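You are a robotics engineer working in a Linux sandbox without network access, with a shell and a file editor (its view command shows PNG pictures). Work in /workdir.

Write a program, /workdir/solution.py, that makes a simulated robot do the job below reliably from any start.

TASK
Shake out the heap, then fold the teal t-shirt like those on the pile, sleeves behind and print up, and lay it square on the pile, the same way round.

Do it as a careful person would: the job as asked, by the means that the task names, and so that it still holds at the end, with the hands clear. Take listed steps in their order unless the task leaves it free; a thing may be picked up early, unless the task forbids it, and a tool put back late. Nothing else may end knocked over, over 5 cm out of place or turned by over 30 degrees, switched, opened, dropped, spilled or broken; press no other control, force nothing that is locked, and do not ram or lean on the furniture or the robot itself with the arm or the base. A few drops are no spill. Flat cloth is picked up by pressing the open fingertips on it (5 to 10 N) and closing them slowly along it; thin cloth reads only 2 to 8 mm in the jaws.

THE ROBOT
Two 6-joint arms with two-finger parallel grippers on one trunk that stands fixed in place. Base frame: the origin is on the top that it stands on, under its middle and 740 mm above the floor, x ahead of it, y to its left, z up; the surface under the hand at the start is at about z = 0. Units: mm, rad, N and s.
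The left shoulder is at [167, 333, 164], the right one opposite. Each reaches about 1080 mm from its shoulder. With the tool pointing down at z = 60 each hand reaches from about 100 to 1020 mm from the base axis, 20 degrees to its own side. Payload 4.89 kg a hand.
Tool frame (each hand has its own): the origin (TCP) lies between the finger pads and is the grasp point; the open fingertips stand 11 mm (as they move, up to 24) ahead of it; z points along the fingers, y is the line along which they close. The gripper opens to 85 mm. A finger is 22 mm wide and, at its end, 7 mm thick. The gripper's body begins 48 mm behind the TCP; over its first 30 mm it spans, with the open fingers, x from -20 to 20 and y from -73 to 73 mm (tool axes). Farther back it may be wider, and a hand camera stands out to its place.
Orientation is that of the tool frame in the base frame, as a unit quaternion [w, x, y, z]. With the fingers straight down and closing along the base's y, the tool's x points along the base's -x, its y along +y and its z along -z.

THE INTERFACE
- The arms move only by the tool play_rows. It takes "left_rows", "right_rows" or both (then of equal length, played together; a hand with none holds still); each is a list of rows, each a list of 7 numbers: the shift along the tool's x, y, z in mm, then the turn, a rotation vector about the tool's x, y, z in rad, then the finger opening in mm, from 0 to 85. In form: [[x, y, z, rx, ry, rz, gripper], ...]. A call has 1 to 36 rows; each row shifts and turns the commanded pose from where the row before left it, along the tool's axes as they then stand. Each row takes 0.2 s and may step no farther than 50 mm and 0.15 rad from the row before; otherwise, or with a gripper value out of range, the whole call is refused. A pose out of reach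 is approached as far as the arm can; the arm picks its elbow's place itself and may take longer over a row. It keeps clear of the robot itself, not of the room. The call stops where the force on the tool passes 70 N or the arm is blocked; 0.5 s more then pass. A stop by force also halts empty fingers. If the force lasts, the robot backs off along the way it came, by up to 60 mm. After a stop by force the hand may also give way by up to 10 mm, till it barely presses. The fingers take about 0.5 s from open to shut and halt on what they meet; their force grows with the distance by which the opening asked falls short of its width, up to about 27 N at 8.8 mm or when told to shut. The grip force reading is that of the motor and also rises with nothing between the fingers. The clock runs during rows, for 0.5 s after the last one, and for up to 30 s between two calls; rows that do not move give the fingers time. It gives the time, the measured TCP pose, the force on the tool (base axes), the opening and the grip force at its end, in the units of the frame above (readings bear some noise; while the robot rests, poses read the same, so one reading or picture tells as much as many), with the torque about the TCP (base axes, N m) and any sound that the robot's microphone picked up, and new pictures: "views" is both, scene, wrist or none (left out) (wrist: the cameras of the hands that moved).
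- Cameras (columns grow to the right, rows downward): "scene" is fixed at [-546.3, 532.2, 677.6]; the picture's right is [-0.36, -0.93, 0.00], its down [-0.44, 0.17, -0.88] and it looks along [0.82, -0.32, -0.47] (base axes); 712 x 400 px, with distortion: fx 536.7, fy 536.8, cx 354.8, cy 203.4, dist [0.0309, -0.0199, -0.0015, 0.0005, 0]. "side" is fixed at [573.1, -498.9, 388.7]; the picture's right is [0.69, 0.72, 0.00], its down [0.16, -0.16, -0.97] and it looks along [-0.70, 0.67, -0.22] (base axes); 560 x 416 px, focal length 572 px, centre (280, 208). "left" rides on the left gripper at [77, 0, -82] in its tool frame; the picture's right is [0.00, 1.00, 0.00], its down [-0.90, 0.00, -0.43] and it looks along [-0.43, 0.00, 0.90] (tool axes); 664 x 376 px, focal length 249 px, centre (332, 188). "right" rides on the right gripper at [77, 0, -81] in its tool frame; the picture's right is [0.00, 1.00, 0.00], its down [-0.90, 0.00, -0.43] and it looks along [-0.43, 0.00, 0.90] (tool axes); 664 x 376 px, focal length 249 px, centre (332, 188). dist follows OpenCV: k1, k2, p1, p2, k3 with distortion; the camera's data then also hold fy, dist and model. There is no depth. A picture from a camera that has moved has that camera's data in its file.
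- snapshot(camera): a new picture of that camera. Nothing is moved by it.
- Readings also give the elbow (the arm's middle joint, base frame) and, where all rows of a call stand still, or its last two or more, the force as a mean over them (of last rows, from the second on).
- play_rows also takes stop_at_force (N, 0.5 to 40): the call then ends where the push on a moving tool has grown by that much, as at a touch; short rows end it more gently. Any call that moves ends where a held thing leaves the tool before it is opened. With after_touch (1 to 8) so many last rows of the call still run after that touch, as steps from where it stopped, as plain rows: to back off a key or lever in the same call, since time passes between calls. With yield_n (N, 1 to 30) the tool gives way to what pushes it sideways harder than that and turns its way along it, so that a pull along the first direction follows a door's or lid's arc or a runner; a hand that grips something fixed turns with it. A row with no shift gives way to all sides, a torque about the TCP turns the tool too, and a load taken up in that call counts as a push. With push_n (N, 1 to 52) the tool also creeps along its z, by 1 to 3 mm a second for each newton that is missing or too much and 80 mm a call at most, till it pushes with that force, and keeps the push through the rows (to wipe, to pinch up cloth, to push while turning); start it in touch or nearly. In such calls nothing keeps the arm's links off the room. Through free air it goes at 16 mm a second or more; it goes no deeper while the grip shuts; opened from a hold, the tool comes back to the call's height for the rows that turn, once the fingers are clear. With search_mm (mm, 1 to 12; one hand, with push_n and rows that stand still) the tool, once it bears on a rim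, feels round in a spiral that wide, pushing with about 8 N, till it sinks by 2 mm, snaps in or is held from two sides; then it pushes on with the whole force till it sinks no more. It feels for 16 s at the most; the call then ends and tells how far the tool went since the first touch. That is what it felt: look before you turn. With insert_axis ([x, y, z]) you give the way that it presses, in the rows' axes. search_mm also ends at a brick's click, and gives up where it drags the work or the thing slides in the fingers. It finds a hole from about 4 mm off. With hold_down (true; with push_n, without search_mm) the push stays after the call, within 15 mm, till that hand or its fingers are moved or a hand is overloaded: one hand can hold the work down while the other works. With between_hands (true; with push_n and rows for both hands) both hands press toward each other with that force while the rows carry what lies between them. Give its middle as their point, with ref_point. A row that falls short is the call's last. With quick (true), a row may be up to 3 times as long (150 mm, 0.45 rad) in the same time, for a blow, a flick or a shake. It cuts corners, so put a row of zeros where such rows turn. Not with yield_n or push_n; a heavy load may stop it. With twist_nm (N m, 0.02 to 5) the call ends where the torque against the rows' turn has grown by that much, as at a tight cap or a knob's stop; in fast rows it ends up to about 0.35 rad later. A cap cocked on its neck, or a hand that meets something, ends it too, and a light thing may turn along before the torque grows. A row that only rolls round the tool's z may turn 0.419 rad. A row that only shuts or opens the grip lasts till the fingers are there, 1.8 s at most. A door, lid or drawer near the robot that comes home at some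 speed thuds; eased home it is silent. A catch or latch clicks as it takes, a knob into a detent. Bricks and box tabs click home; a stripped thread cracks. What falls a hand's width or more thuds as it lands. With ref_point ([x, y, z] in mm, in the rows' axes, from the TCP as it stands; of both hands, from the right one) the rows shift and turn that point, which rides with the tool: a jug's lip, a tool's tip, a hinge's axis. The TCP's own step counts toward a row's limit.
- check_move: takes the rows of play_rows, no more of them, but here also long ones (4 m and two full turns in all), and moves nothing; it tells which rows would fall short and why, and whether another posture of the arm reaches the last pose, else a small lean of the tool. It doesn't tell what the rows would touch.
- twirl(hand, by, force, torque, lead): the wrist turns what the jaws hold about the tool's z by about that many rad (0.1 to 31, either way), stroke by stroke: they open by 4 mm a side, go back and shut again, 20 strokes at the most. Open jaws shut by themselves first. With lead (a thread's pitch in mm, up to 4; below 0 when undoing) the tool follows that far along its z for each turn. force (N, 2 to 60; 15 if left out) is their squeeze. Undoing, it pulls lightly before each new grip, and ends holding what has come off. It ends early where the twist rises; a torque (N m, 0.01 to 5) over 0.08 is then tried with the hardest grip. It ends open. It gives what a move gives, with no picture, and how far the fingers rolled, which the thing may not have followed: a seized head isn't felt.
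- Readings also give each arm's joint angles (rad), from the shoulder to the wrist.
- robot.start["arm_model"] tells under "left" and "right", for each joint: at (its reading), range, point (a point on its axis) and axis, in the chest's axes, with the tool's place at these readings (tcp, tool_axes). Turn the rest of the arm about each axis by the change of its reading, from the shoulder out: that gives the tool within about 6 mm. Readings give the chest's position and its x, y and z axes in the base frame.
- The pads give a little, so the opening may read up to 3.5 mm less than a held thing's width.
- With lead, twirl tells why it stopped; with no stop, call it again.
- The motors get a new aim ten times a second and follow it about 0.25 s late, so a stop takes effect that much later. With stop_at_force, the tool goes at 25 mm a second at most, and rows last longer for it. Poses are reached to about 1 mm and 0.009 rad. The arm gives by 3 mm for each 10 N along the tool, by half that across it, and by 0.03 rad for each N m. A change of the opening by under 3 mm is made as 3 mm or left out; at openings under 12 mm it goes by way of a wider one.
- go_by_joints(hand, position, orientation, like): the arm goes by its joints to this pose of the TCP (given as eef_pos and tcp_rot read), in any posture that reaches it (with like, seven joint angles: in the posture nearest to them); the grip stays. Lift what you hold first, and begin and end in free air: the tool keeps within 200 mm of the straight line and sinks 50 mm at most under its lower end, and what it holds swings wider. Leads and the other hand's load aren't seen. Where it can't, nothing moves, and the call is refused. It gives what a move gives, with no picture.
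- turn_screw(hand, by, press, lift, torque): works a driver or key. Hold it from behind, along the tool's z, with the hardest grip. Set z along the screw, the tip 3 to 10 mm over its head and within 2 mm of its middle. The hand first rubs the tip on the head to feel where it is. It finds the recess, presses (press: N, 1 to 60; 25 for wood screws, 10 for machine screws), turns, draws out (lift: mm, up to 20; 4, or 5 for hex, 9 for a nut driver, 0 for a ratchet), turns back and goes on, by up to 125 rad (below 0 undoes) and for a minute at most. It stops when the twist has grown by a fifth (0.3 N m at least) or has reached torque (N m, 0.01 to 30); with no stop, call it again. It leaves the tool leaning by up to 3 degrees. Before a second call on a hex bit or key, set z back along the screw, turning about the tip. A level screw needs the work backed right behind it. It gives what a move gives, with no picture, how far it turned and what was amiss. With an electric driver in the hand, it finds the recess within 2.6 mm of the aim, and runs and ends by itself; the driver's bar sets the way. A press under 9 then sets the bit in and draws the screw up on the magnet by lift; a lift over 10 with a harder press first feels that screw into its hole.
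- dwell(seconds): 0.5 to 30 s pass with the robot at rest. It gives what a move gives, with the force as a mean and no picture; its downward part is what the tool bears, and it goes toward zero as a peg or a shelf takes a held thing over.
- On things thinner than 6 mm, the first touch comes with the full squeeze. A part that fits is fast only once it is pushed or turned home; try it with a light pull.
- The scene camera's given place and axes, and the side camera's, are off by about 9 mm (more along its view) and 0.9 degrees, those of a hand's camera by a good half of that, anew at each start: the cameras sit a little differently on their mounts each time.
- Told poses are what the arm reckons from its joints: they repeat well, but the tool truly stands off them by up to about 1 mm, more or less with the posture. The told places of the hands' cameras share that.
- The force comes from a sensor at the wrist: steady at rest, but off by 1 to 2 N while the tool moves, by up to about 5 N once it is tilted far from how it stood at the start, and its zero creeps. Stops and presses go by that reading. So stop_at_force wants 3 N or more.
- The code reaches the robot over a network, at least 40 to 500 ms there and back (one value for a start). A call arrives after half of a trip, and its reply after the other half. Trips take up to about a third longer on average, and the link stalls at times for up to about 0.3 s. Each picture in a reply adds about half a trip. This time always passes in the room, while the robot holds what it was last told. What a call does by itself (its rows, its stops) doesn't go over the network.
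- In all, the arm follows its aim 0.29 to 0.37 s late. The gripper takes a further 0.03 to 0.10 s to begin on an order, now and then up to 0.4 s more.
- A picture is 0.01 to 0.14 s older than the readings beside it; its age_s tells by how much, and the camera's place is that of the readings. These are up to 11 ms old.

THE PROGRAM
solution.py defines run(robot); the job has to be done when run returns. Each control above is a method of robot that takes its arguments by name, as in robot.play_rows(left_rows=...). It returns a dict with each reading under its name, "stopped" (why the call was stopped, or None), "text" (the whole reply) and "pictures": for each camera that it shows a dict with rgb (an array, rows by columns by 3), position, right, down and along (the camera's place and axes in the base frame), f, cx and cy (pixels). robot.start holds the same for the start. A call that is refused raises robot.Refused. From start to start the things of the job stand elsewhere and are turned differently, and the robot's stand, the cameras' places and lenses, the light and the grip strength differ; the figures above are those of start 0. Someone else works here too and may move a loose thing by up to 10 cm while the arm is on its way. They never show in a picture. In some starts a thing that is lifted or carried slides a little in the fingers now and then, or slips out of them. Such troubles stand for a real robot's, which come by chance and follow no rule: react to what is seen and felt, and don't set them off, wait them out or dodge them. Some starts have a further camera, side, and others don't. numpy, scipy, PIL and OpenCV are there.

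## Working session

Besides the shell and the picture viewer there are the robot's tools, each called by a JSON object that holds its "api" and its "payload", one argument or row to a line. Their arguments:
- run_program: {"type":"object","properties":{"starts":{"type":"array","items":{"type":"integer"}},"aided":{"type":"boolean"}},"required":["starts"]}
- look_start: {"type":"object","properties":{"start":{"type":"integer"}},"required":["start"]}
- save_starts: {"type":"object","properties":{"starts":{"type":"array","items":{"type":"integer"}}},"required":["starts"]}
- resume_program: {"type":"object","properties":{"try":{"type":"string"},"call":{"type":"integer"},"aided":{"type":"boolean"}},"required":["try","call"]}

Start 0 reads:
time_s: 0.0
left_eef_pos: [434.1, 665.3, 307.2]
left_tcp_rot: [0.0, 0.001, 1.0, 0.0]
left_ft_force: [0.0, 0.0, 0.0]
left_torque: [0.0, 0.0, 0.0]
left_grip_width: 85.2
left_grasp_force: 0.1
left_joint angles: [-0.885, -0.152, 0.0, 1.812, 1.662, 1.571, -0.887]
left_elbow: [24.9, 365.8, 584.1]
right_eef_pos: [466.0, 88.6, 346.0]
right_tcp_rot: [0.0, 0.0, 1.0, 0.0]
right_ft_force: [0.0, 0.0, 0.0]
right_torque: [0.0, 0.0, 0.0]
right_grip_width: 85.2
right_grasp_force: 0.0
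right_joint angles: [0.689, 0.351, 0.0, 1.157, 1.508, 1.571, 0.689]
right_elbow: [168.2, -322.0, 562.8]
chest position: [-0.1, -0.0, 163.8]
chest axes: [[1.0, -0.0004, 0.0], [0.0004, 1.0, 0.0], [0.0, 0.0, 1.0]]
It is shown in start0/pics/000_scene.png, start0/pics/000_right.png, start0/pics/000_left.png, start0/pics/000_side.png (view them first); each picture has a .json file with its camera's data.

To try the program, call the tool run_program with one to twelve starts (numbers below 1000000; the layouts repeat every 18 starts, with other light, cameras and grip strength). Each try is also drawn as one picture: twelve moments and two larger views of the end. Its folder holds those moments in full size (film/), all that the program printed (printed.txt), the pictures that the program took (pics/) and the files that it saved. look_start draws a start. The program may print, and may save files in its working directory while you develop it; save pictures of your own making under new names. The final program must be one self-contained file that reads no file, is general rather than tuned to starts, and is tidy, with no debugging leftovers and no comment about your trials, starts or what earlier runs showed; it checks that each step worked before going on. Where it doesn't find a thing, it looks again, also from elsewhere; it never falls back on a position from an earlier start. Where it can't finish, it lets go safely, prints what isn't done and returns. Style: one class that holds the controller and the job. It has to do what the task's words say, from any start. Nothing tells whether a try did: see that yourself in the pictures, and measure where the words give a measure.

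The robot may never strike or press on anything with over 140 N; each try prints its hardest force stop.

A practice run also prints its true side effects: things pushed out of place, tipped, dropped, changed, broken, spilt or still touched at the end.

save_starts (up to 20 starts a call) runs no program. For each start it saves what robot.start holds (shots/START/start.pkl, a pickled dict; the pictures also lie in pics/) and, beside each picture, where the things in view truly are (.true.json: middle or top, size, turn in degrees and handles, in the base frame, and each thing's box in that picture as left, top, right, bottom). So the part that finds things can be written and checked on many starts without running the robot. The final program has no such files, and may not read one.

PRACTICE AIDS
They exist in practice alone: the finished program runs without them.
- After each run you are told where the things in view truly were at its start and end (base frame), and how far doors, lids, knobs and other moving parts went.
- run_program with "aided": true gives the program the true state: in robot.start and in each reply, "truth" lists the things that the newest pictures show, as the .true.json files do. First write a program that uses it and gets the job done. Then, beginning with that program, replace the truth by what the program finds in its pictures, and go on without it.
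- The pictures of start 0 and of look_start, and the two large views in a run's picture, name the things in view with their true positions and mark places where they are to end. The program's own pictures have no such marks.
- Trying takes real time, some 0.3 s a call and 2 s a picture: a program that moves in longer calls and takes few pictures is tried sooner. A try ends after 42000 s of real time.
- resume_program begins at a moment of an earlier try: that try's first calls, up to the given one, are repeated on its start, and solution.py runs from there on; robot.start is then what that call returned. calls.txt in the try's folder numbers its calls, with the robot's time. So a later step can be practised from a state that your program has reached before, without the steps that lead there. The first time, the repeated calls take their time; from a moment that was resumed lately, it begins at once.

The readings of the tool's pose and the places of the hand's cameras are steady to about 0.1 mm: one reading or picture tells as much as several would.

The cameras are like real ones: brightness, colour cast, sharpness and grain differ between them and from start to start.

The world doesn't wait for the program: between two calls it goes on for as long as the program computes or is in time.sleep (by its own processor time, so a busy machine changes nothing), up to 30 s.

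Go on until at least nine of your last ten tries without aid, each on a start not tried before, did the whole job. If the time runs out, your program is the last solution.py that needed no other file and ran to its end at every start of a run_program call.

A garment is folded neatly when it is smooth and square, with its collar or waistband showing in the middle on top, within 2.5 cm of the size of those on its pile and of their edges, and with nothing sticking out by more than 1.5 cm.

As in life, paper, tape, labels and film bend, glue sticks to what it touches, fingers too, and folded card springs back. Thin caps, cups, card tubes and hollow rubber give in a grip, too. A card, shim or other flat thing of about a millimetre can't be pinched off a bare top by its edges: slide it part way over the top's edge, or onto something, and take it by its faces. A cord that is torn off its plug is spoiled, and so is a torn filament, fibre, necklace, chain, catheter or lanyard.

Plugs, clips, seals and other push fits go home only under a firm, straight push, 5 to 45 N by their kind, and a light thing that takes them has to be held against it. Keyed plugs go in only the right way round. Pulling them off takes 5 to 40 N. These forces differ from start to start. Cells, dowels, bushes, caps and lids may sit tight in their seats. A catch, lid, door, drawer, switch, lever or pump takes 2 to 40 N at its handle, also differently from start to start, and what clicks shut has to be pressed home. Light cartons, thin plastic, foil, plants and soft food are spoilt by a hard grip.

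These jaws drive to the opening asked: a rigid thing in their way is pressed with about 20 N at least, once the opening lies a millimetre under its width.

```bash
cd /workdir; ls -laR . | head -60; cat start0/pics/*.json; nproc; free -g; python3 -c "import numpy, scipy, cv2, PIL; print(numpy.__version__, scipy.__version__, cv2.__version__, PIL.__version__)"; pip list 2>/dev/null | head -60
```

```text
.:
total 16
drwxr-xr-x  4 agent agent 4096 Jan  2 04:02 .
drwxr-xr-x 22 root  root  4096 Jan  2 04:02 ..
drwxr-xr-x  2 agent agent 4096 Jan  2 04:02 pics
drwxr-xr-x  3 agent agent 4096 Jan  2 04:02 start0

./pics:
total 8
drwxr-xr-x 2 agent agent 4096 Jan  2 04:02 .
drwxr-xr-x 4 agent agent 4096 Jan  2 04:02 ..

./start0:
total 12
drwxr-xr-x 3 agent agent 4096 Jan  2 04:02 .
drwxr-xr-x 4 agent agent 4096 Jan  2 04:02 ..
drwxr-xr-x 2 agent agent 4096 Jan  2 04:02 pics

./start0/pics:
total 1272
drwxr-xr-x 2 agent agent   4096 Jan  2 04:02 .
drwxr-xr-x 3 agent agent   4096 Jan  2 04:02 ..
-rw-r--r-- 1 agent agent    191 Jan  1  1970 000_left.json
-rw-r--r-- 1 agent agent 266909 Jan  1  1970 000_left.png
-rw-r--r-- 1 agent agent    193 Jan  1  1970 000_right.json
-rw-r--r-- 1 agent agent 309805 Jan  1  1970 000_right.png
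-rw-r--r-- 1 agent agent    275 Jan  1  1970 000_scene.json
-rw-r--r-- 1 agent agent 359215 Jan  1  1970 000_scene.png
-rw-r--r-- 1 agent agent    194 Jan  1  1970 000_side.json
-rw-r--r-- 1 agent agent 335212 Jan  1  1970 000_side.png
{"position": [357.3, 665.2, 388.4], "right": [0.001, 1.0, 0.0006], "down": [0.9023, -0.0012, 0.4312], "along": [0.4312, 0.0001, -0.9023], "f": 249.2, "cx": 332.0, "cy": 188.0, "age_s": 0.022}{"position": [389.5, 87.8, 427.4], "right": [-0.0001, 1.0, -0.0004], "down": [0.9021, 0.0003, 0.4316], "along": [0.4316, -0.0003, -0.9021], "f": 249.2, "cx": 332.0, "cy": 188.0, "age_s": 0.042}{"position": [-546.3, 532.2, 677.6], "right": [-0.3636, -0.9316, 0.0], "down": [-0.4376, 0.1708, -0.8828], "along": [0.8224, -0.321, -0.4698], "f": 536.7, "cx": 354.8, "cy": 203.4, "fy": 536.8, "dist": [0.0309, -0.0199, -0.0015, 0.0005, 0], "model": "radial", "age_s": 0.021}{"position": [573.1, -498.9, 388.7], "right": [0.6909, 0.723, 0.0], "down": [0.1624, -0.1552, -0.9745], "along": [-0.7045, 0.6732, -0.2246], "f": 571.5, "cx": 280.0, "cy": 208.0, "age_s": 0.031}2
               total        used        free      shared  buff/cache   available
Mem:               3           0           3           0           0           3
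Swap:              0           0           0
2.3.5 1.16.1 4.12.0 12.3.0
```

View /workdir/start0/pics/000_scene.png

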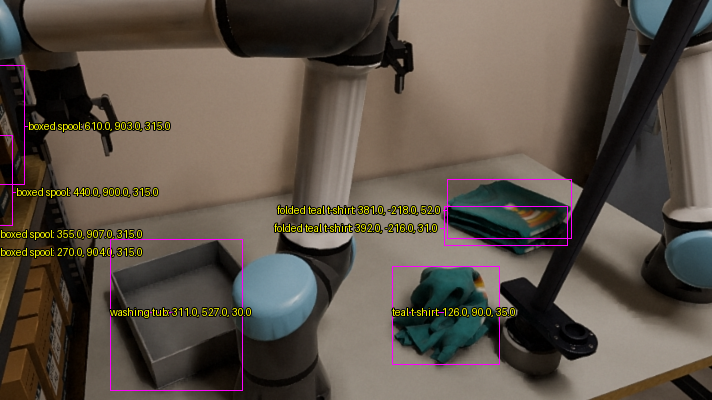

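View /workdir/start0/pics/000_right.png

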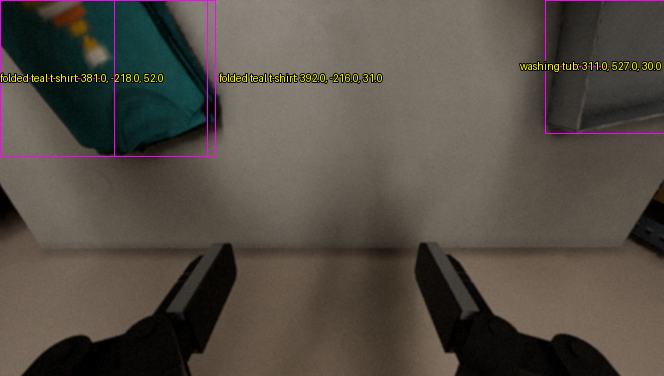

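View /workdir/start0/pics/000_left.png

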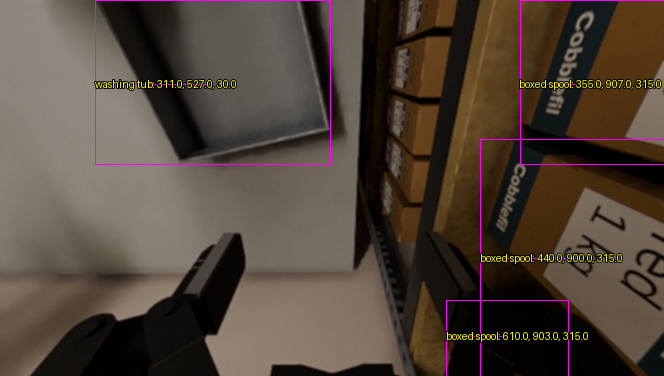

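View /workdir/start0/pics/000_side.png

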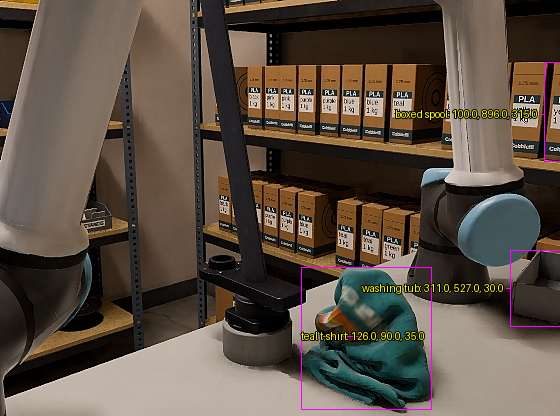

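{"api": "save_starts", "payload": {
  "starts": [0,1,2,3,4,5,6,7,8,9,10,11,12,13,14,15,16,17]
}}

```text
shots/0: start.pkl, pics/000_scene.true.json, pics/000_right.true.json, pics/000_left.true.json, pics/000_side.true.json
shots/1: start.pkl, pics/000_scene.true.json, pics/000_right.true.json, pics/000_left.true.json, pics/000_side.true.json
shots/2: start.pkl, pics/000_scene.true.json, pics/000_right.true.json, pics/000_left.true.json, pics/000_side.true.json
shots/3: start.pkl, pics/000_scene.true.json, pics/000_right.true.json, pics/000_left.true.json, pics/000_side.true.json
shots/4: start.pkl, pics/000_scene.true.json, pics/000_right.true.json, pics/000_left.true.json, pics/000_side.true.json
shots/5: start.pkl, pics/000_scene.true.json, pics/000_right.true.json, pics/000_left.true.json, pics/000_side.true.json
shots/6: start.pkl, pics/000_scene.true.json, pics/000_right.true.json, pics/000_left.true.json, pics/000_side.true.json
shots/7: start.pkl, pics/000_scene.true.json, pics/000_right.true.json, pics/000_left.true.json, pics/000_side.true.json
shots/8: start.pkl, pics/000_scene.true.json, pics/000_right.true.json, pics/000_left.true.json, pics/000_side.true.json
shots/9: start.pkl, pics/000_scene.true.json, pics/000_right.true.json, pics/000_left.true.json, pics/000_side.true.json
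shots/10: start.pkl, pics/000_scene.true.json, pics/000_right.true.json, pics/000_left.true.json, pics/000_side.true.json
shots/11: start.pkl, pics/000_scene.true.json, pics/000_right.true.json, pics/000_left.true.json, pics/000_side.true.json
shots/12: start.pkl, pics/000_scene.true.json, pics/000_right.true.json, pics/000_left.true.json, pics/000_side.true.json
shots/13: start.pkl, pics/000_scene.true.json, pics/000_right.true.json, pics/000_left.true.json, pics/000_side.true.json
shots/14: start.pkl, pics/000_scene.true.json, pics/000_right.true.json, pics/000_left.true.json, pics/000_side.true.json
shots/15: start.pkl, pics/000_scene.true.json, pics/000_right.true.json, pics/000_left.true.json, pics/000_side.true.json
shots/16: start.pkl, pics/000_scene.true.json, pics/000_right.true.json, pics/000_left.true.json, pics/000_side.true.json
shots/17: start.pkl, pics/000_scene.true.json, pics/000_right.true.json, pics/000_left.true.json, pics/000_side.true.json
```

{"api": "look_start", "payload": {
  "start": 1
}}

```text
time_s: 0.0
left_eef_pos: [427.7, 501.4, 302.6]
left_tcp_rot: [0.0, 0.001, 1.0, 0.0]
left_ft_force: [0.0, 0.0, 0.0]
left_torque: [0.0, 0.0, 0.0]
left_grip_width: 85.2
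left_grasp_force: 0.0
left_joint angles: [-0.583, -0.335, 0.0, 1.958, 1.623, 1.571, -0.583]
left_elbow: [-53.0, 337.0, 565.3]
right_eef_pos: [387.9, 18.8, 347.4]
right_tcp_rot: [0.001, -0.001, 1.0, -0.001]
right_ft_force: [0.0, 0.0, 0.0]
right_torque: [0.0, 0.0, 0.0]
right_grip_width: 85.2
right_grasp_force: 0.0
right_joint angles: [0.682, 0.093, 0.0, 1.471, 1.566, 1.573, 0.681]
right_elbow: [86.0, -390.0, 587.0]
chest position: [-0.1, 0.0, 164.2]
chest axes: [[1.0, -0.0004, 0.0], [0.0004, 1.0, 0.0], [0.0, 0.0, 1.0]]
pictures: runs/002_start1/pics/000_scene.png, runs/002_start1/pics/000_right.png, runs/002_start1/pics/000_left.png, runs/002_start1/pics/000_side.png
```

```bash
cd /workdir; cat shots/0/pics/000_scene.true.json; echo; python3 -c "
import pickle
d=pickle.load(open('shots/0/start.pkl','rb'))
for k,v in d.items():
    if k=='pictures':
        for c,p in v.items(): print(c,{a:(b.shape if a=='rgb' else b) for a,b in p.items()})
    else: print(k,repr(v))
"
python3 - <<'E'
from PIL import Image
for part in range(2):
    im=Image.new('RGB',(712*3,400*3))
    for i in range(9):
        im.paste(Image.open(f'/workdir/shots/{i+9*part}/pics/000_scene.png'),((i%3)*712,(i//3)*400))
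    im.save(f'/workdir/pics/scenes{part}.png')
E
```

```text
{"time_s": 0.0, "things": [{"name": "teal t-shirt", "centre": [126.0, 90.0, 35.0], "corners": [[88.0, 5.0, 10.0], [235.0, 22.0, 4.0], [155.0, 190.0, 6.0], [28.0, 156.0, 10.0]], "top_z": 128.0, "own_corners": [[207.0, 85.0, 2.0], [131.0, 67.0, 1.0], [109.0, 188.0, 1.0], [187.0, 17.0, 3.0]], "lies_open": 0.17, "neck": [35.0, 143.0, 2.0], "box": [392, 266, 499, 364]}, {"name": "boxed spool", "centre": [440.0, 900.0, 315.0], "size": [74.0, 210.0, 210.0], "yaw": 0.0, "tilt": 0, "foot_top_z": [210.0, 420.0], "box": [-12, 135, 12, 225]}, {"name": "boxed spool", "centre": [355.0, 907.0, 315.0], "size": [74.0, 210.0, 210.0], "yaw": 0.0, "tilt": 0, "foot_top_z": [210.0, 420.0], "box": [-12, 199, -1, 249]}, {"name": "boxed spool", "centre": [270.0, 904.0, 315.0], "size": [74.0, 210.0, 210.0], "yaw": 0.0, "tilt": 0, "foot_top_z": [210.0, 420.0], "box": [-12, 243, -9, 263]}, {"name": "boxed spool", "centre": [610.0, 903.0, 315.0], "size": [74.0, 210.0, 210.0], "yaw": 0.0, "tilt": 0, "foot_top_z": [210.0, 420.0], "box": [-13, 65, 24, 184]}, {"name": "washing tub", "centre": [311.0, 527.0, 30.0], "size": [288.0, 218.0, 60.0], "yaw": 12.0, "tilt": 0, "foot_top_z": [0.0, 60.0], "box": [110, 239, 242, 390]}, {"name": "boxed spool", "centre": [100.0, 896.0, 315.0], "size": [74.0, 210.0, 210.0], "yaw": 0.0, "tilt": 0, "foot_top_z": [210.0, 420.0]}, {"name": "folded teal t-shirt", "centre": [381.0, -218.0, 52.0], "size": [215.0, 244.0, 21.0], "yaw": -70.0, "tilt": 0, "foot_top_z": [41.0, 62.0], "box": [447, 179, 571, 238]}, {"name": "folded teal t-shirt", "centre": [392.0, -216.0, 31.0], "size": [215.0, 244.0, 21.0], "yaw": -69.0, "tilt": 0, "foot_top_z": [19.0, 43.0], "box": [444, 206, 567, 245]}]}
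stopped None
text 'time_s: 0.0\nleft_eef_pos: [434.1, 665.3, 307.2]\nleft_tcp_rot: [0.0, 0.001, 1.0, 0.0]\nleft_ft_force: [0.0, 0.0, 0.0]\nleft_torque: [0.0, 0.0, 0.0]\nleft_grip_width: 85.2\nleft_grasp_force: 0.1\nleft_joint angles: [-0.885, -0.152, 0.0, 1.812, 1.662, 1.571, -0.887]\nleft_elbow: [24.9, 365.8, 584.1]\nright_eef_pos: [466.0, 88.6, 346.0]\nright_tcp_rot: [0.0, 0.0, 1.0, 0.0]\nright_ft_force: [0.0, 0.0, 0.0]\nright_torque: [0.0, 0.0, 0.0]\nright_grip_width: 85.2\nright_grasp_force: 0.0\nright_joint angles: [0.689, 0.351, 0.0, 1.157, 1.508, 1.571, 0.689]\nright_elbow: [168.2, -322.0, 562.8]\nchest position: [-0.1, -0.0, 163.8]\nchest axes: [[1.0, -0.0004, 0.0], [0.0004, 1.0, 0.0], [0.0, 0.0, 1.0]]'
time_s 0.0
left_eef_pos [434.1, 665.3, 307.2]
left_tcp_rot [0.0, 0.001, 1.0, 0.0]
left_ft_force [0.0, 0.0, 0.0]
left_torque [0.0, 0.0, 0.0]
left_grip_width 85.2
left_grasp_force 0.1
left_joint angles [-0.885, -0.152, 0.0, 1.812, 1.662, 1.571, -0.887]
left_elbow [24.9, 365.8, 584.1]
right_eef_pos [466.0, 88.6, 346.0]
right_tcp_rot [0.0, 0.0, 1.0, 0.0]
right_ft_force [0.0, 0.0, 0.0]
right_torque [0.0, 0.0, 0.0]
right_grip_width 85.2
right_grasp_force 0.0
right_joint angles [0.689, 0.351, 0.0, 1.157, 1.508, 1.571, 0.689]
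right_elbow [168.2, -322.0, 562.8]
chest position [-0.1, -0.0, 163.8]
chest axes [[1.0, -0.0004, 0.0], [0.0004, 1.0, 0.0], [0.0, 0.0, 1.0]]
scene {'position': array([-546.3,  532.2,  677.6]), 'right': array([-0.3636, -0.9316,  0.    ]), 'down': array([-0.4376,  0.1708, -0.8828]), 'along': array([ 0.8224, -0.321 , -0.4698]), 'f': 536.7, 'cx': 354.8, 'cy': 203.4, 'fy': 536.8, 'dist': array([ 0.0309, -0.0199, -0.0015,  0.0005,  0.    ]), 'model': 'radial', 'age_s': 0.021, 'rgb': (400, 712, 3)}
right {'position': array([389.5,  87.8, 427.4]), 'right': array([-1.e-04,  1.e+00, -4.e-04]), 'down': array([9.021e-01, 3.000e-04, 4.316e-01]), 'along': array([ 4.316e-01, -3.000e-04, -9.021e-01]), 'f': 249.2, 'cx': 332.0, 'cy': 188.0, 'age_s': 0.042, 'rgb': (376, 664, 3)}
left {'position': array([357.3, 665.2, 388.4]), 'right': array([1.e-03, 1.e+00, 6.e-04]), 'down': array([ 0.9023, -0.0012,  0.4312]), 'along': array([ 4.312e-01,  1.000e-04, -9.023e-01]), 'f': 249.2, 'cx': 332.0, 'cy': 188.0, 'age_s': 0.022, 'rgb': (376, 664, 3)}
side {'position': array([ 573.1, -498.9,  388.7]), 'right': array([0.6909, 0.723 , 0.    ]), 'down': array([ 0.1624, -0.1552, -0.9745]), 'along': array([-0.7045,  0.6732, -0.2246]), 'f': 571.5, 'cx': 280.0, 'cy': 208.0, 'age_s': 0.031, 'rgb': (416, 560, 3)}
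arm_model {'left': {'at': [-0.88523, -0.15115, 0.0, 1.81148, 1.6612, 1.57115, -0.8861], 'range': [[-2.96706, 2.96706], [-1.65806, 1.95477], [0.0, 0.0], [0.03491, 2.86234], [-1.15192, 4.76475], [-2.96706, 2.96706], [-3.05433, 3.05433]], 'point': [[60.0, 420.0, 0.0], [166.8, 332.6, 0.0], [166.8, 332.6, 0.0], [24.9, 366.0, 420.2], [272.1, 668.2, 385.1], [370.4, 587.8, 385.1], [433.7, 665.3, 285.2]], 'axis': [[0.0, 0.0, -1.0], [-0.774, 0.6332, 0.0], [0.0, 0.0, 0.0], [-0.774, 0.6332, 0.0], [0.774, -0.6332, 0.0], [0.6332, 0.774, 0.0007], [-0.0002, -0.0007, 1.0]], 'slides': [False, False, False, False, False, False, False], 'tcp': [433.8, 665.4, 143.1], 'tool_axes': [[-1.0, 0.0009, -0.0002], [0.0009, 1.0, 0.0007], [0.0002, 0.0007, -1.0]]}, 'right': {'at': [0.6901, 0.35011, 0.0, 1.15785, 1.50814, 1.57149, 0.68993], 'range': [[-2.96706, 2.96706], [-1.65806, 1.95477], [0.0, 0.0], [0.03491, 2.86234], [-1.15192, 4.76475], [-2.96706, 2.96706], [-3.05433, 3.05433]], 'point': [[60.0, -420.0, 0.0], [-27.9, -313.6, 0.0], [-27.9, -313.6, 0.0], [167.9, -321.8, 399.3], [469.6, -72.8, 423.9], [388.8, 25.2, 423.9], [466.0, 88.8, 324.0]], 'axis': [[0.0, 0.0, 1.0], [-0.6366, 0.7712, 0.0], [0.0, 0.0, 0.0], [-0.6366, 0.7712, 0.0], [0.6366, -0.7712, 0.0], [-0.7712, -0.6366, -0.0003], [0.0007, -0.0004, -1.0]], 'slides': [False, False, False, False, False, False, False], 'tcp': [466.1, 88.8, 181.9], 'tool_axes': [[-1.0, -0.0002, -0.0007], [-0.0002, 1.0, -0.0004], [0.0007, -0.0004, -1.0]]}}
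```

View /workdir/pics/scenes0.png

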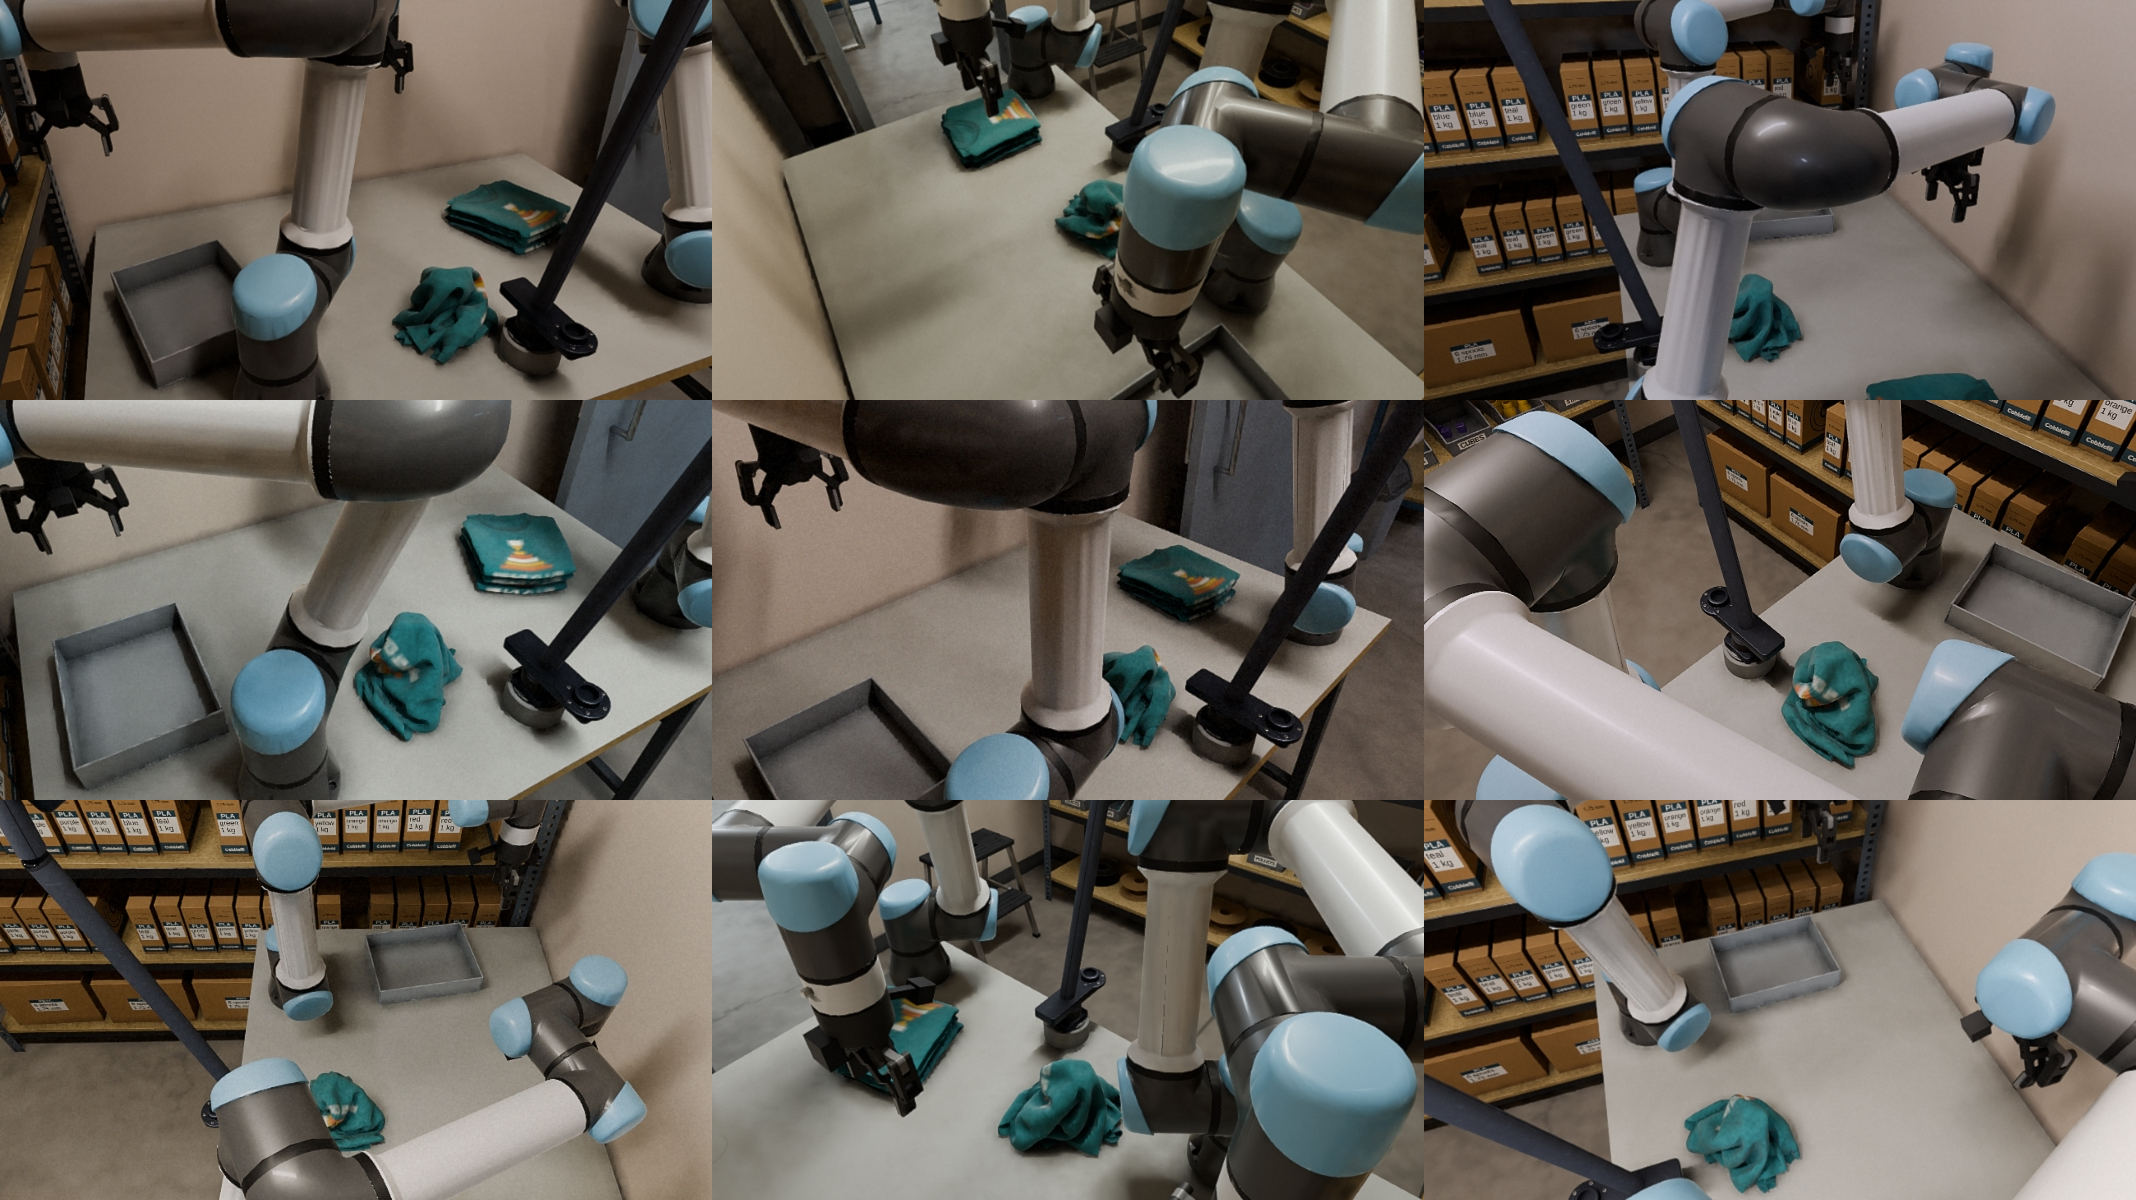

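View /workdir/pics/scenes1.png

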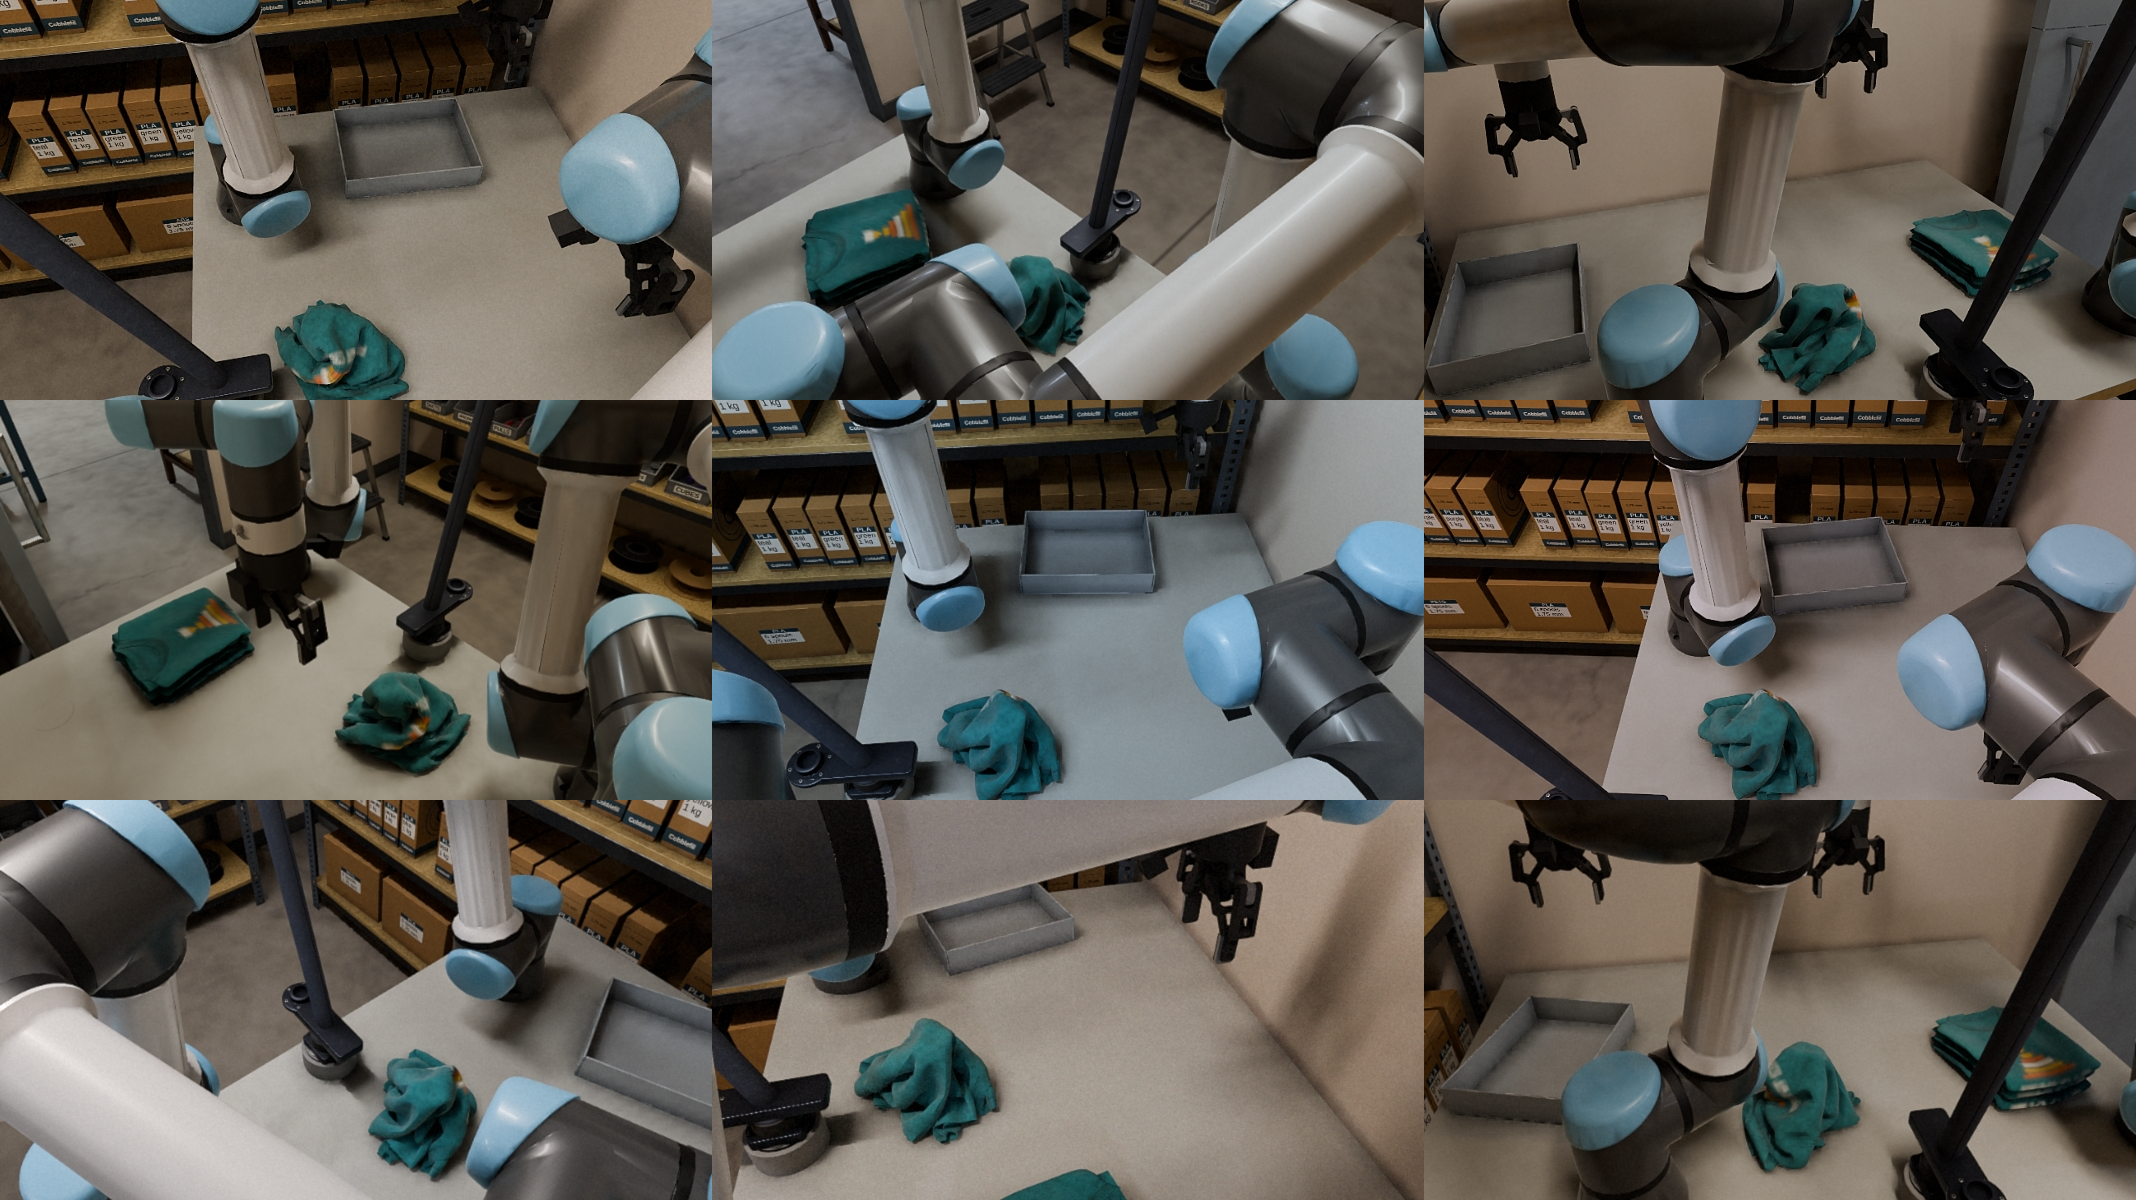

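```bash
cd /workdir; python3 - <<'E'
import json,pickle,glob,numpy as np
for i in range(18):
    d=pickle.load(open(f'shots/{i}/start.pkl','rb'))
    seen={}
    for f in glob.glob(f'shots/{i}/pics/*.true.json'):
        for t in json.load(open(f))['things']:
            if 'spool' in t['name']: continue
            seen[(t['name'],tuple(t['centre']))]=t
    print('==',i,d['left_eef_pos'],d['right_eef_pos'],list(d['pictures']), d['pictures']['scene']['position'], d['pictures'].get('side',{}).get('position'), d['pictures']['left']['rgb'].shape, d['pictures']['left']['f'])
    for k,t in sorted(seen.items()):
        t=dict(t); t.pop('box',None); t.pop('tilt',None); t.pop('corners',None)
        print('   ',list(t.values()))
E
```

```text
== 0 [434.1, 665.3, 307.2] [466.0, 88.6, 346.0] ['scene', 'right', 'left', 'side'] [-546.3  532.2  677.6] [ 573.1 -498.9  388.7] (376, 664, 3) 249.2
    ['folded teal t-shirt', [381.0, -218.0, 52.0], [215.0, 244.0, 21.0], -70.0, [41.0, 62.0]]
    ['folded teal t-shirt', [392.0, -216.0, 31.0], [215.0, 244.0, 21.0], -69.0, [19.0, 43.0]]
    ['teal t-shirt', [126.0, 90.0, 35.0], 128.0, [[207.0, 85.0, 2.0], [131.0, 67.0, 1.0], [109.0, 188.0, 1.0], [187.0, 17.0, 3.0]], 0.17, [35.0, 143.0, 2.0]]
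    ['washing tub', [311.0, 527.0, 30.0], [288.0, 218.0, 60.0], 12.0, [0.0, 60.0]]
== 1 [427.7, 501.4, 302.6] [387.9, 18.8, 347.4] ['scene', 'right', 'left', 'side'] [598.7 618.7 794.6] [ 512.7 -424.   492.5] (376, 664, 3) 249.2
    ['folded teal t-shirt', [270.0, -270.0, 52.0], [215.0, 244.0, 21.0], -92.0, [41.0, 62.0]]
    ['folded teal t-shirt', [279.0, -273.0, 31.0], [215.0, 244.0, 21.0], -91.0, [19.0, 43.0]]
    ['teal t-shirt', [194.0, 160.0, 35.0], 128.0, [[113.0, 165.0, 2.0], [189.0, 183.0, 1.0], [211.0, 62.0, 1.0], [133.0, 233.0, 3.0]], 0.17, [285.0, 107.0, 2.0]]
    ['washing tub', [329.0, 591.0, 30.0], [288.0, 218.0, 60.0], -1.0, [0.0, 60.0]]
== 2 [581.1, 539.7, 370.2] [558.3, -52.3, 304.2] ['scene', 'right', 'left', 'side'] [ -21.  -817.6  798.1] [ 653.9 -522.7  473. ] (376, 664, 3) 249.2
    ['folded teal t-shirt', [429.0, -318.0, 52.0], [215.0, 244.0, 21.0], -101.0, [41.0, 62.0]]
    ['folded teal t-shirt', [433.0, -323.0, 10.0], [215.0, 244.0, 21.0], -102.0, [-2.0, 22.0]]
    ['folded teal t-shirt', [438.0, -329.0, 31.0], [215.0, 244.0, 21.0], -99.0, [19.0, 43.0]]
    ['teal t-shirt', [194.0, 60.0, 35.0], 128.0, [[113.0, 65.0, 2.0], [189.0, 83.0, 1.0], [211.0, -38.0, 1.0], [133.0, 133.0, 3.0]], 0.17, [285.0, 7.0, 2.0]]
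    ['washing tub', [394.0, 498.0, 30.0], [288.0, 218.0, 60.0], -7.0, [0.0, 60.0]]
== 3 [387.2, 574.3, 299.6] [381.8, 70.9, 373.1] ['scene', 'right', 'left', 'side'] [-363.3  545.6  764.3] [-631.4  221.8  326.4] (376, 664, 3) 249.2
    ['folded teal t-shirt', [323.0, -231.0, 52.0], [215.0, 244.0, 21.0], -117.0, [41.0, 62.0]]
    ['teal t-shirt', [144.0, 160.0, 35.0], 128.0, [[63.0, 165.0, 2.0], [139.0, 183.0, 1.0], [161.0, 62.0, 1.0], [83.0, 233.0, 3.0]], 0.17, [235.0, 107.0, 2.0]]
    ['washing tub', [334.0, 581.0, 30.0], [288.0, 218.0, 60.0], 0.0, [0.0, 60.0]]
== 4 [561.0, 386.1, 366.9] [555.0, -81.4, 293.7] ['scene', 'right', 'left', 'side'] [-266.   616.6  718.7] [ 663.9 -562.4  440.1] (376, 664, 3) 249.2
    ['folded teal t-shirt', [344.0, -334.0, 52.0], [215.0, 244.0, 21.0], -94.0, [41.0, 62.0]]
    ['folded teal t-shirt', [347.0, -335.0, 10.0], [215.0, 244.0, 21.0], -96.0, [-2.0, 22.0]]
    ['folded teal t-shirt', [353.0, -339.0, 31.0], [215.0, 244.0, 21.0], -93.0, [19.0, 43.0]]
    ['teal t-shirt', [176.0, 40.0, 35.0], 128.0, [[257.0, 35.0, 2.0], [181.0, 17.0, 1.0], [159.0, 138.0, 1.0], [237.0, -33.0, 3.0]], 0.17, [85.0, 93.0, 2.0]]
    ['washing tub', [364.0, 486.0, 30.0], [288.0, 218.0, 60.0], -1.0, [0.0, 60.0]]
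== 5 [459.2, 322.1, 347.6] [545.5, -131.0, 330.7] ['scene', 'right', 'left', 'side'] [ 461.8 -369.8  870. ] [ 257.2 -724.8  374.9] (376, 664, 3) 249.2
    ['folded teal t-shirt', [372.0, -346.0, 52.0], [215.0, 244.0, 21.0], -90.0, [41.0, 62.0]]
    ['folded teal t-shirt', [375.0, -343.0, 10.0], [215.0, 244.0, 21.0], -91.0, [-2.0, 22.0]]
    ['folded teal t-shirt', [384.0, -346.0, 31.0], [215.0, 244.0, 21.0], -89.0, [19.0, 43.0]]
    ['teal t-shirt', [176.0, 40.0, 35.0], 128.0, [[257.0, 35.0, 2.0], [181.0, 17.0, 1.0], [159.0, 138.0, 1.0], [237.0, -33.0, 3.0]], 0.17, [85.0, 93.0, 2.0]]
    ['washing tub', [337.0, 472.0, 30.0], [288.0, 218.0, 60.0], 9.0, [0.0, 60.0]]
== 6 [564.1, 430.3, 339.8] [559.1, -44.8, 307.0] ['scene', 'right', 'left', 'side'] [ 198.7 -528.5 1172.1] [  23.6 -575.1  505.3] (376, 664, 3) 249.2
    ['folded teal t-shirt', [315.0, -322.0, 52.0], [215.0, 244.0, 21.0], -94.0, [41.0, 62.0]]
    ['teal t-shirt', [176.0, 40.0, 35.0], 128.0, [[257.0, 35.0, 2.0], [181.0, 17.0, 1.0], [159.0, 138.0, 1.0], [237.0, -33.0, 3.0]], 0.17, [85.0, 93.0, 2.0]]
    ['washing tub', [416.0, 493.0, 30.0], [288.0, 218.0, 60.0], 9.0, [0.0, 60.0]]
== 7 [418.4, 524.3, 330.6] [466.1, 91.3, 322.3] ['scene', 'right', 'left', 'side'] [658.4 543.8 844.5] [ 229.9 -532.6  442. ] (376, 664, 3) 249.2
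    ['teal t-shirt', [176.0, 140.0, 35.0], 128.0, [[257.0, 135.0, 2.0], [181.0, 117.0, 1.0], [160.0, 238.0, 1.0], [237.0, 67.0, 3.0]], 0.17, [85.0, 193.0, 2.0]]
    ['washing tub', [411.0, 600.0, 30.0], [288.0, 218.0, 60.0], -5.0, [0.0, 60.0]]
== 8 [478.2, 466.2, 368.7] [557.2, -67.2, 356.4] ['scene', 'right', 'left', 'side'] [ 159.3 -298.6  911.9] [ 609.6 -524.2  527.5] (376, 664, 3) 249.2
    ['teal t-shirt', [194.0, 60.0, 35.0], 128.0, [[113.0, 65.0, 2.0], [189.0, 83.0, 1.0], [211.0, -38.0, 1.0], [133.0, 133.0, 3.0]], 0.17, [285.0, 7.0, 2.0]]
    ['washing tub', [391.0, 487.0, 30.0], [288.0, 218.0, 60.0], 1.0, [0.0, 60.0]]
== 9 [540.2, 419.0, 288.9] [470.8, -61.4, 370.4] ['scene', 'right', 'left', 'side'] [ 144.1 -315.7  873.6] [-460.7  581.8  420.1] (376, 664, 3) 249.2
    ['teal t-shirt', [176.0, 40.0, 35.0], 128.0, [[257.0, 35.0, 2.0], [181.0, 17.0, 1.0], [159.0, 138.0, 1.0], [237.0, -33.0, 3.0]], 0.17, [85.0, 93.0, 2.0]]
    ['washing tub', [397.0, 485.0, 30.0], [288.0, 218.0, 60.0], -2.0, [0.0, 60.0]]
== 10 [527.1, 192.2, 272.2] [569.2, -339.4, 335.6] ['scene', 'right', 'left', 'side'] [522.2 437.8 863.1] [-322.6  529.4  479.7] (376, 664, 3) 249.2
    ['folded teal t-shirt', [298.0, -344.0, 52.0], [215.0, 244.0, 21.0], -114.0, [41.0, 62.0]]
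    ['folded teal t-shirt', [302.0, -339.0, 10.0], [215.0, 244.0, 21.0], -115.0, [-2.0, 22.0]]
    ['folded teal t-shirt', [305.0, -349.0, 31.0], [215.0, 244.0, 21.0], -113.0, [19.0, 43.0]]
    ['teal t-shirt', [176.0, -10.0, 35.0], 128.0, [[257.0, -15.0, 2.0], [181.0, -33.0, 1.0], [159.0, 88.0, 1.0], [237.0, -83.0, 3.0]], 0.17, [85.0, 43.0, 2.0]]
    ['washing tub', [417.0, 449.0, 30.0], [288.0, 218.0, 60.0], 10.0, [0.0, 60.0]]
== 11 [461.3, 526.2, 267.2] [388.5, 8.4, 367.5] ['scene', 'right', 'left', 'side'] [-454.6  444.3  634.8] [ 387.7 -528.8  383.5] (376, 664, 3) 249.2
    ['folded teal t-shirt', [290.0, -273.0, 52.0], [215.0, 244.0, 21.0], -90.0, [41.0, 62.0]]
    ['folded teal t-shirt', [302.0, -273.0, 31.0], [215.0, 244.0, 21.0], -89.0, [19.0, 43.0]]
    ['teal t-shirt', [176.0, 140.0, 35.0], 128.0, [[257.0, 135.0, 2.0], [181.0, 117.0, 1.0], [159.0, 238.0, 1.0], [237.0, 67.0, 3.0]], 0.17, [85.0, 193.0, 2.0]]
    ['washing tub', [409.0, 612.0, 30.0], [288.0, 218.0, 60.0], 0.0, [0.0, 60.0]]
== 12 [414.0, 492.9, 269.6] [383.4, 63.1, 327.8] ['scene', 'right', 'left', 'side'] [650.9 491.9 811.6] [ 646.5 -343.   508.7] (376, 664, 3) 249.2
    ['teal t-shirt', [194.0, 110.0, 35.0], 128.0, [[113.0, 115.0, 2.0], [189.0, 133.0, 1.0], [211.0, 12.0, 1.0], [133.0, 183.0, 3.0]], 0.17, [285.0, 57.0, 2.0]]
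    ['washing tub', [409.0, 533.0, 30.0], [288.0, 218.0, 60.0], -12.0, [0.0, 60.0]]
== 13 [560.3, 451.9, 280.1] [548.9, -114.4, 297.2] ['scene', 'right', 'left', 'side'] [ 297.8 -386.5  863.3] [ 238.9 -999.2  516.9] (376, 664, 3) 249.2
    ['folded teal t-shirt', [312.0, -374.0, 52.0], [215.0, 244.0, 21.0], -88.0, [41.0, 62.0]]
    ['folded teal t-shirt', [317.0, -369.0, 10.0], [215.0, 244.0, 21.0], -90.0, [-2.0, 22.0]]
    ['folded teal t-shirt', [326.0, -372.0, 31.0], [215.0, 244.0, 21.0], -87.0, [19.0, 43.0]]
    ['teal t-shirt', [194.0, 60.0, 35.0], 128.0, [[113.0, 65.0, 2.0], [189.0, 83.0, 1.0], [211.0, -38.0, 1.0], [133.0, 133.0, 3.0]], 0.17, [285.0, 7.0, 2.0]]
    ['washing tub', [381.0, 520.0, 30.0], [288.0, 218.0, 60.0], -4.0, [0.0, 60.0]]
== 14 [531.2, 582.6, 346.7] [472.7, 40.1, 293.7] ['scene', 'right', 'left', 'side'] [ 242.4 -260.   863.6] [-464.   608.4  522.2] (376, 664, 3) 249.2
    ['folded teal t-shirt', [246.0, -202.0, 52.0], [215.0, 244.0, 21.0], -119.0, [41.0, 62.0]]
    ['folded teal t-shirt', [250.0, -197.0, 10.0], [215.0, 244.0, 21.0], -121.0, [-2.0, 22.0]]
    ['folded teal t-shirt', [253.0, -205.0, 31.0], [215.0, 244.0, 21.0], -118.0, [19.0, 43.0]]
    ['teal t-shirt', [194.0, 160.0, 35.0], 128.0, [[113.0, 165.0, 2.0], [189.0, 183.0, 1.0], [211.0, 62.0, 1.0], [133.0, 233.0, 3.0]], 0.17, [285.0, 107.0, 2.0]]
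    ['washing tub', [324.0, 590.0, 30.0], [288.0, 218.0, 60.0], 10.0, [0.0, 60.0]]
== 15 [457.8, 397.0, 314.8] [554.5, -78.7, 271.4] ['scene', 'right', 'left', 'side'] [ 506.1 -307.5  844.4] [ 248.5 -638.6  423.3] (376, 664, 3) 249.2
    ['folded teal t-shirt', [449.0, -352.0, 52.0], [215.0, 244.0, 21.0], -74.0, [41.0, 62.0]]
    ['folded teal t-shirt', [454.0, -342.0, 10.0], [215.0, 244.0, 21.0], -75.0, [-2.0, 22.0]]
    ['folded teal t-shirt', [461.0, -347.0, 31.0], [215.0, 244.0, 21.0], -73.0, [19.0, 43.0]]
    ['teal t-shirt', [194.0, 60.0, 35.0], 128.0, [[113.0, 65.0, 2.0], [189.0, 83.0, 1.0], [211.0, -38.0, 1.0], [133.0, 133.0, 3.0]], 0.17, [285.0, 7.0, 2.0]]
    ['washing tub', [394.0, 482.0, 30.0], [288.0, 218.0, 60.0], 23.0, [0.0, 60.0]]
== 16 [498.7, 343.2, 370.4] [558.0, -59.9, 306.7] ['scene', 'right', 'left', 'side'] [ 257.2 -548.5  640. ] [  358.6 -1396.8   461.6] (376, 664, 3) 249.2
    ['folded teal t-shirt', [313.0, -284.0, 52.0], [215.0, 244.0, 21.0], -81.0, [41.0, 62.0]]
    ['folded teal t-shirt', [319.0, -274.0, 10.0], [215.0, 244.0, 21.0], -82.0, [-2.0, 22.0]]
    ['folded teal t-shirt', [325.0, -279.0, 31.0], [215.0, 244.0, 21.0], -80.0, [19.0, 43.0]]
    ['teal t-shirt', [194.0, 60.0, 35.0], 128.0, [[113.0, 65.0, 2.0], [189.0, 83.0, 1.0], [211.0, -38.0, 1.0], [133.0, 133.0, 3.0]], 0.17, [285.0, 7.0, 2.0]]
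    ['washing tub', [362.0, 497.0, 30.0], [288.0, 218.0, 60.0], 14.0, [0.0, 60.0]]
== 17 [438.7, 502.1, 313.7] [474.0, 25.3, 287.5] ['scene', 'right', 'left', 'side'] [-435.3  306.8  650.1] [ 668.  -405.6  384.6] (376, 664, 3) 249.2
    ['folded teal t-shirt', [265.0, -257.0, 52.0], [215.0, 244.0, 21.0], -80.0, [41.0, 62.0]]
    ['folded teal t-shirt', [271.0, -247.0, 10.0], [215.0, 244.0, 21.0], -82.0, [-2.0, 22.0]]
    ['folded teal t-shirt', [277.0, -252.0, 31.0], [215.0, 244.0, 21.0], -79.0, [19.0, 43.0]]
    ['teal t-shirt', [194.0, 160.0, 35.0], 128.0, [[113.0, 165.0, 2.0], [189.0, 183.0, 1.0], [211.0, 62.0, 1.0], [133.0, 233.0, 3.0]], 0.17, [285.0, 107.0, 2.0]]
    ['washing tub', [401.0, 588.0, 30.0], [288.0, 218.0, 60.0], -17.0, [0.0, 60.0]]
```

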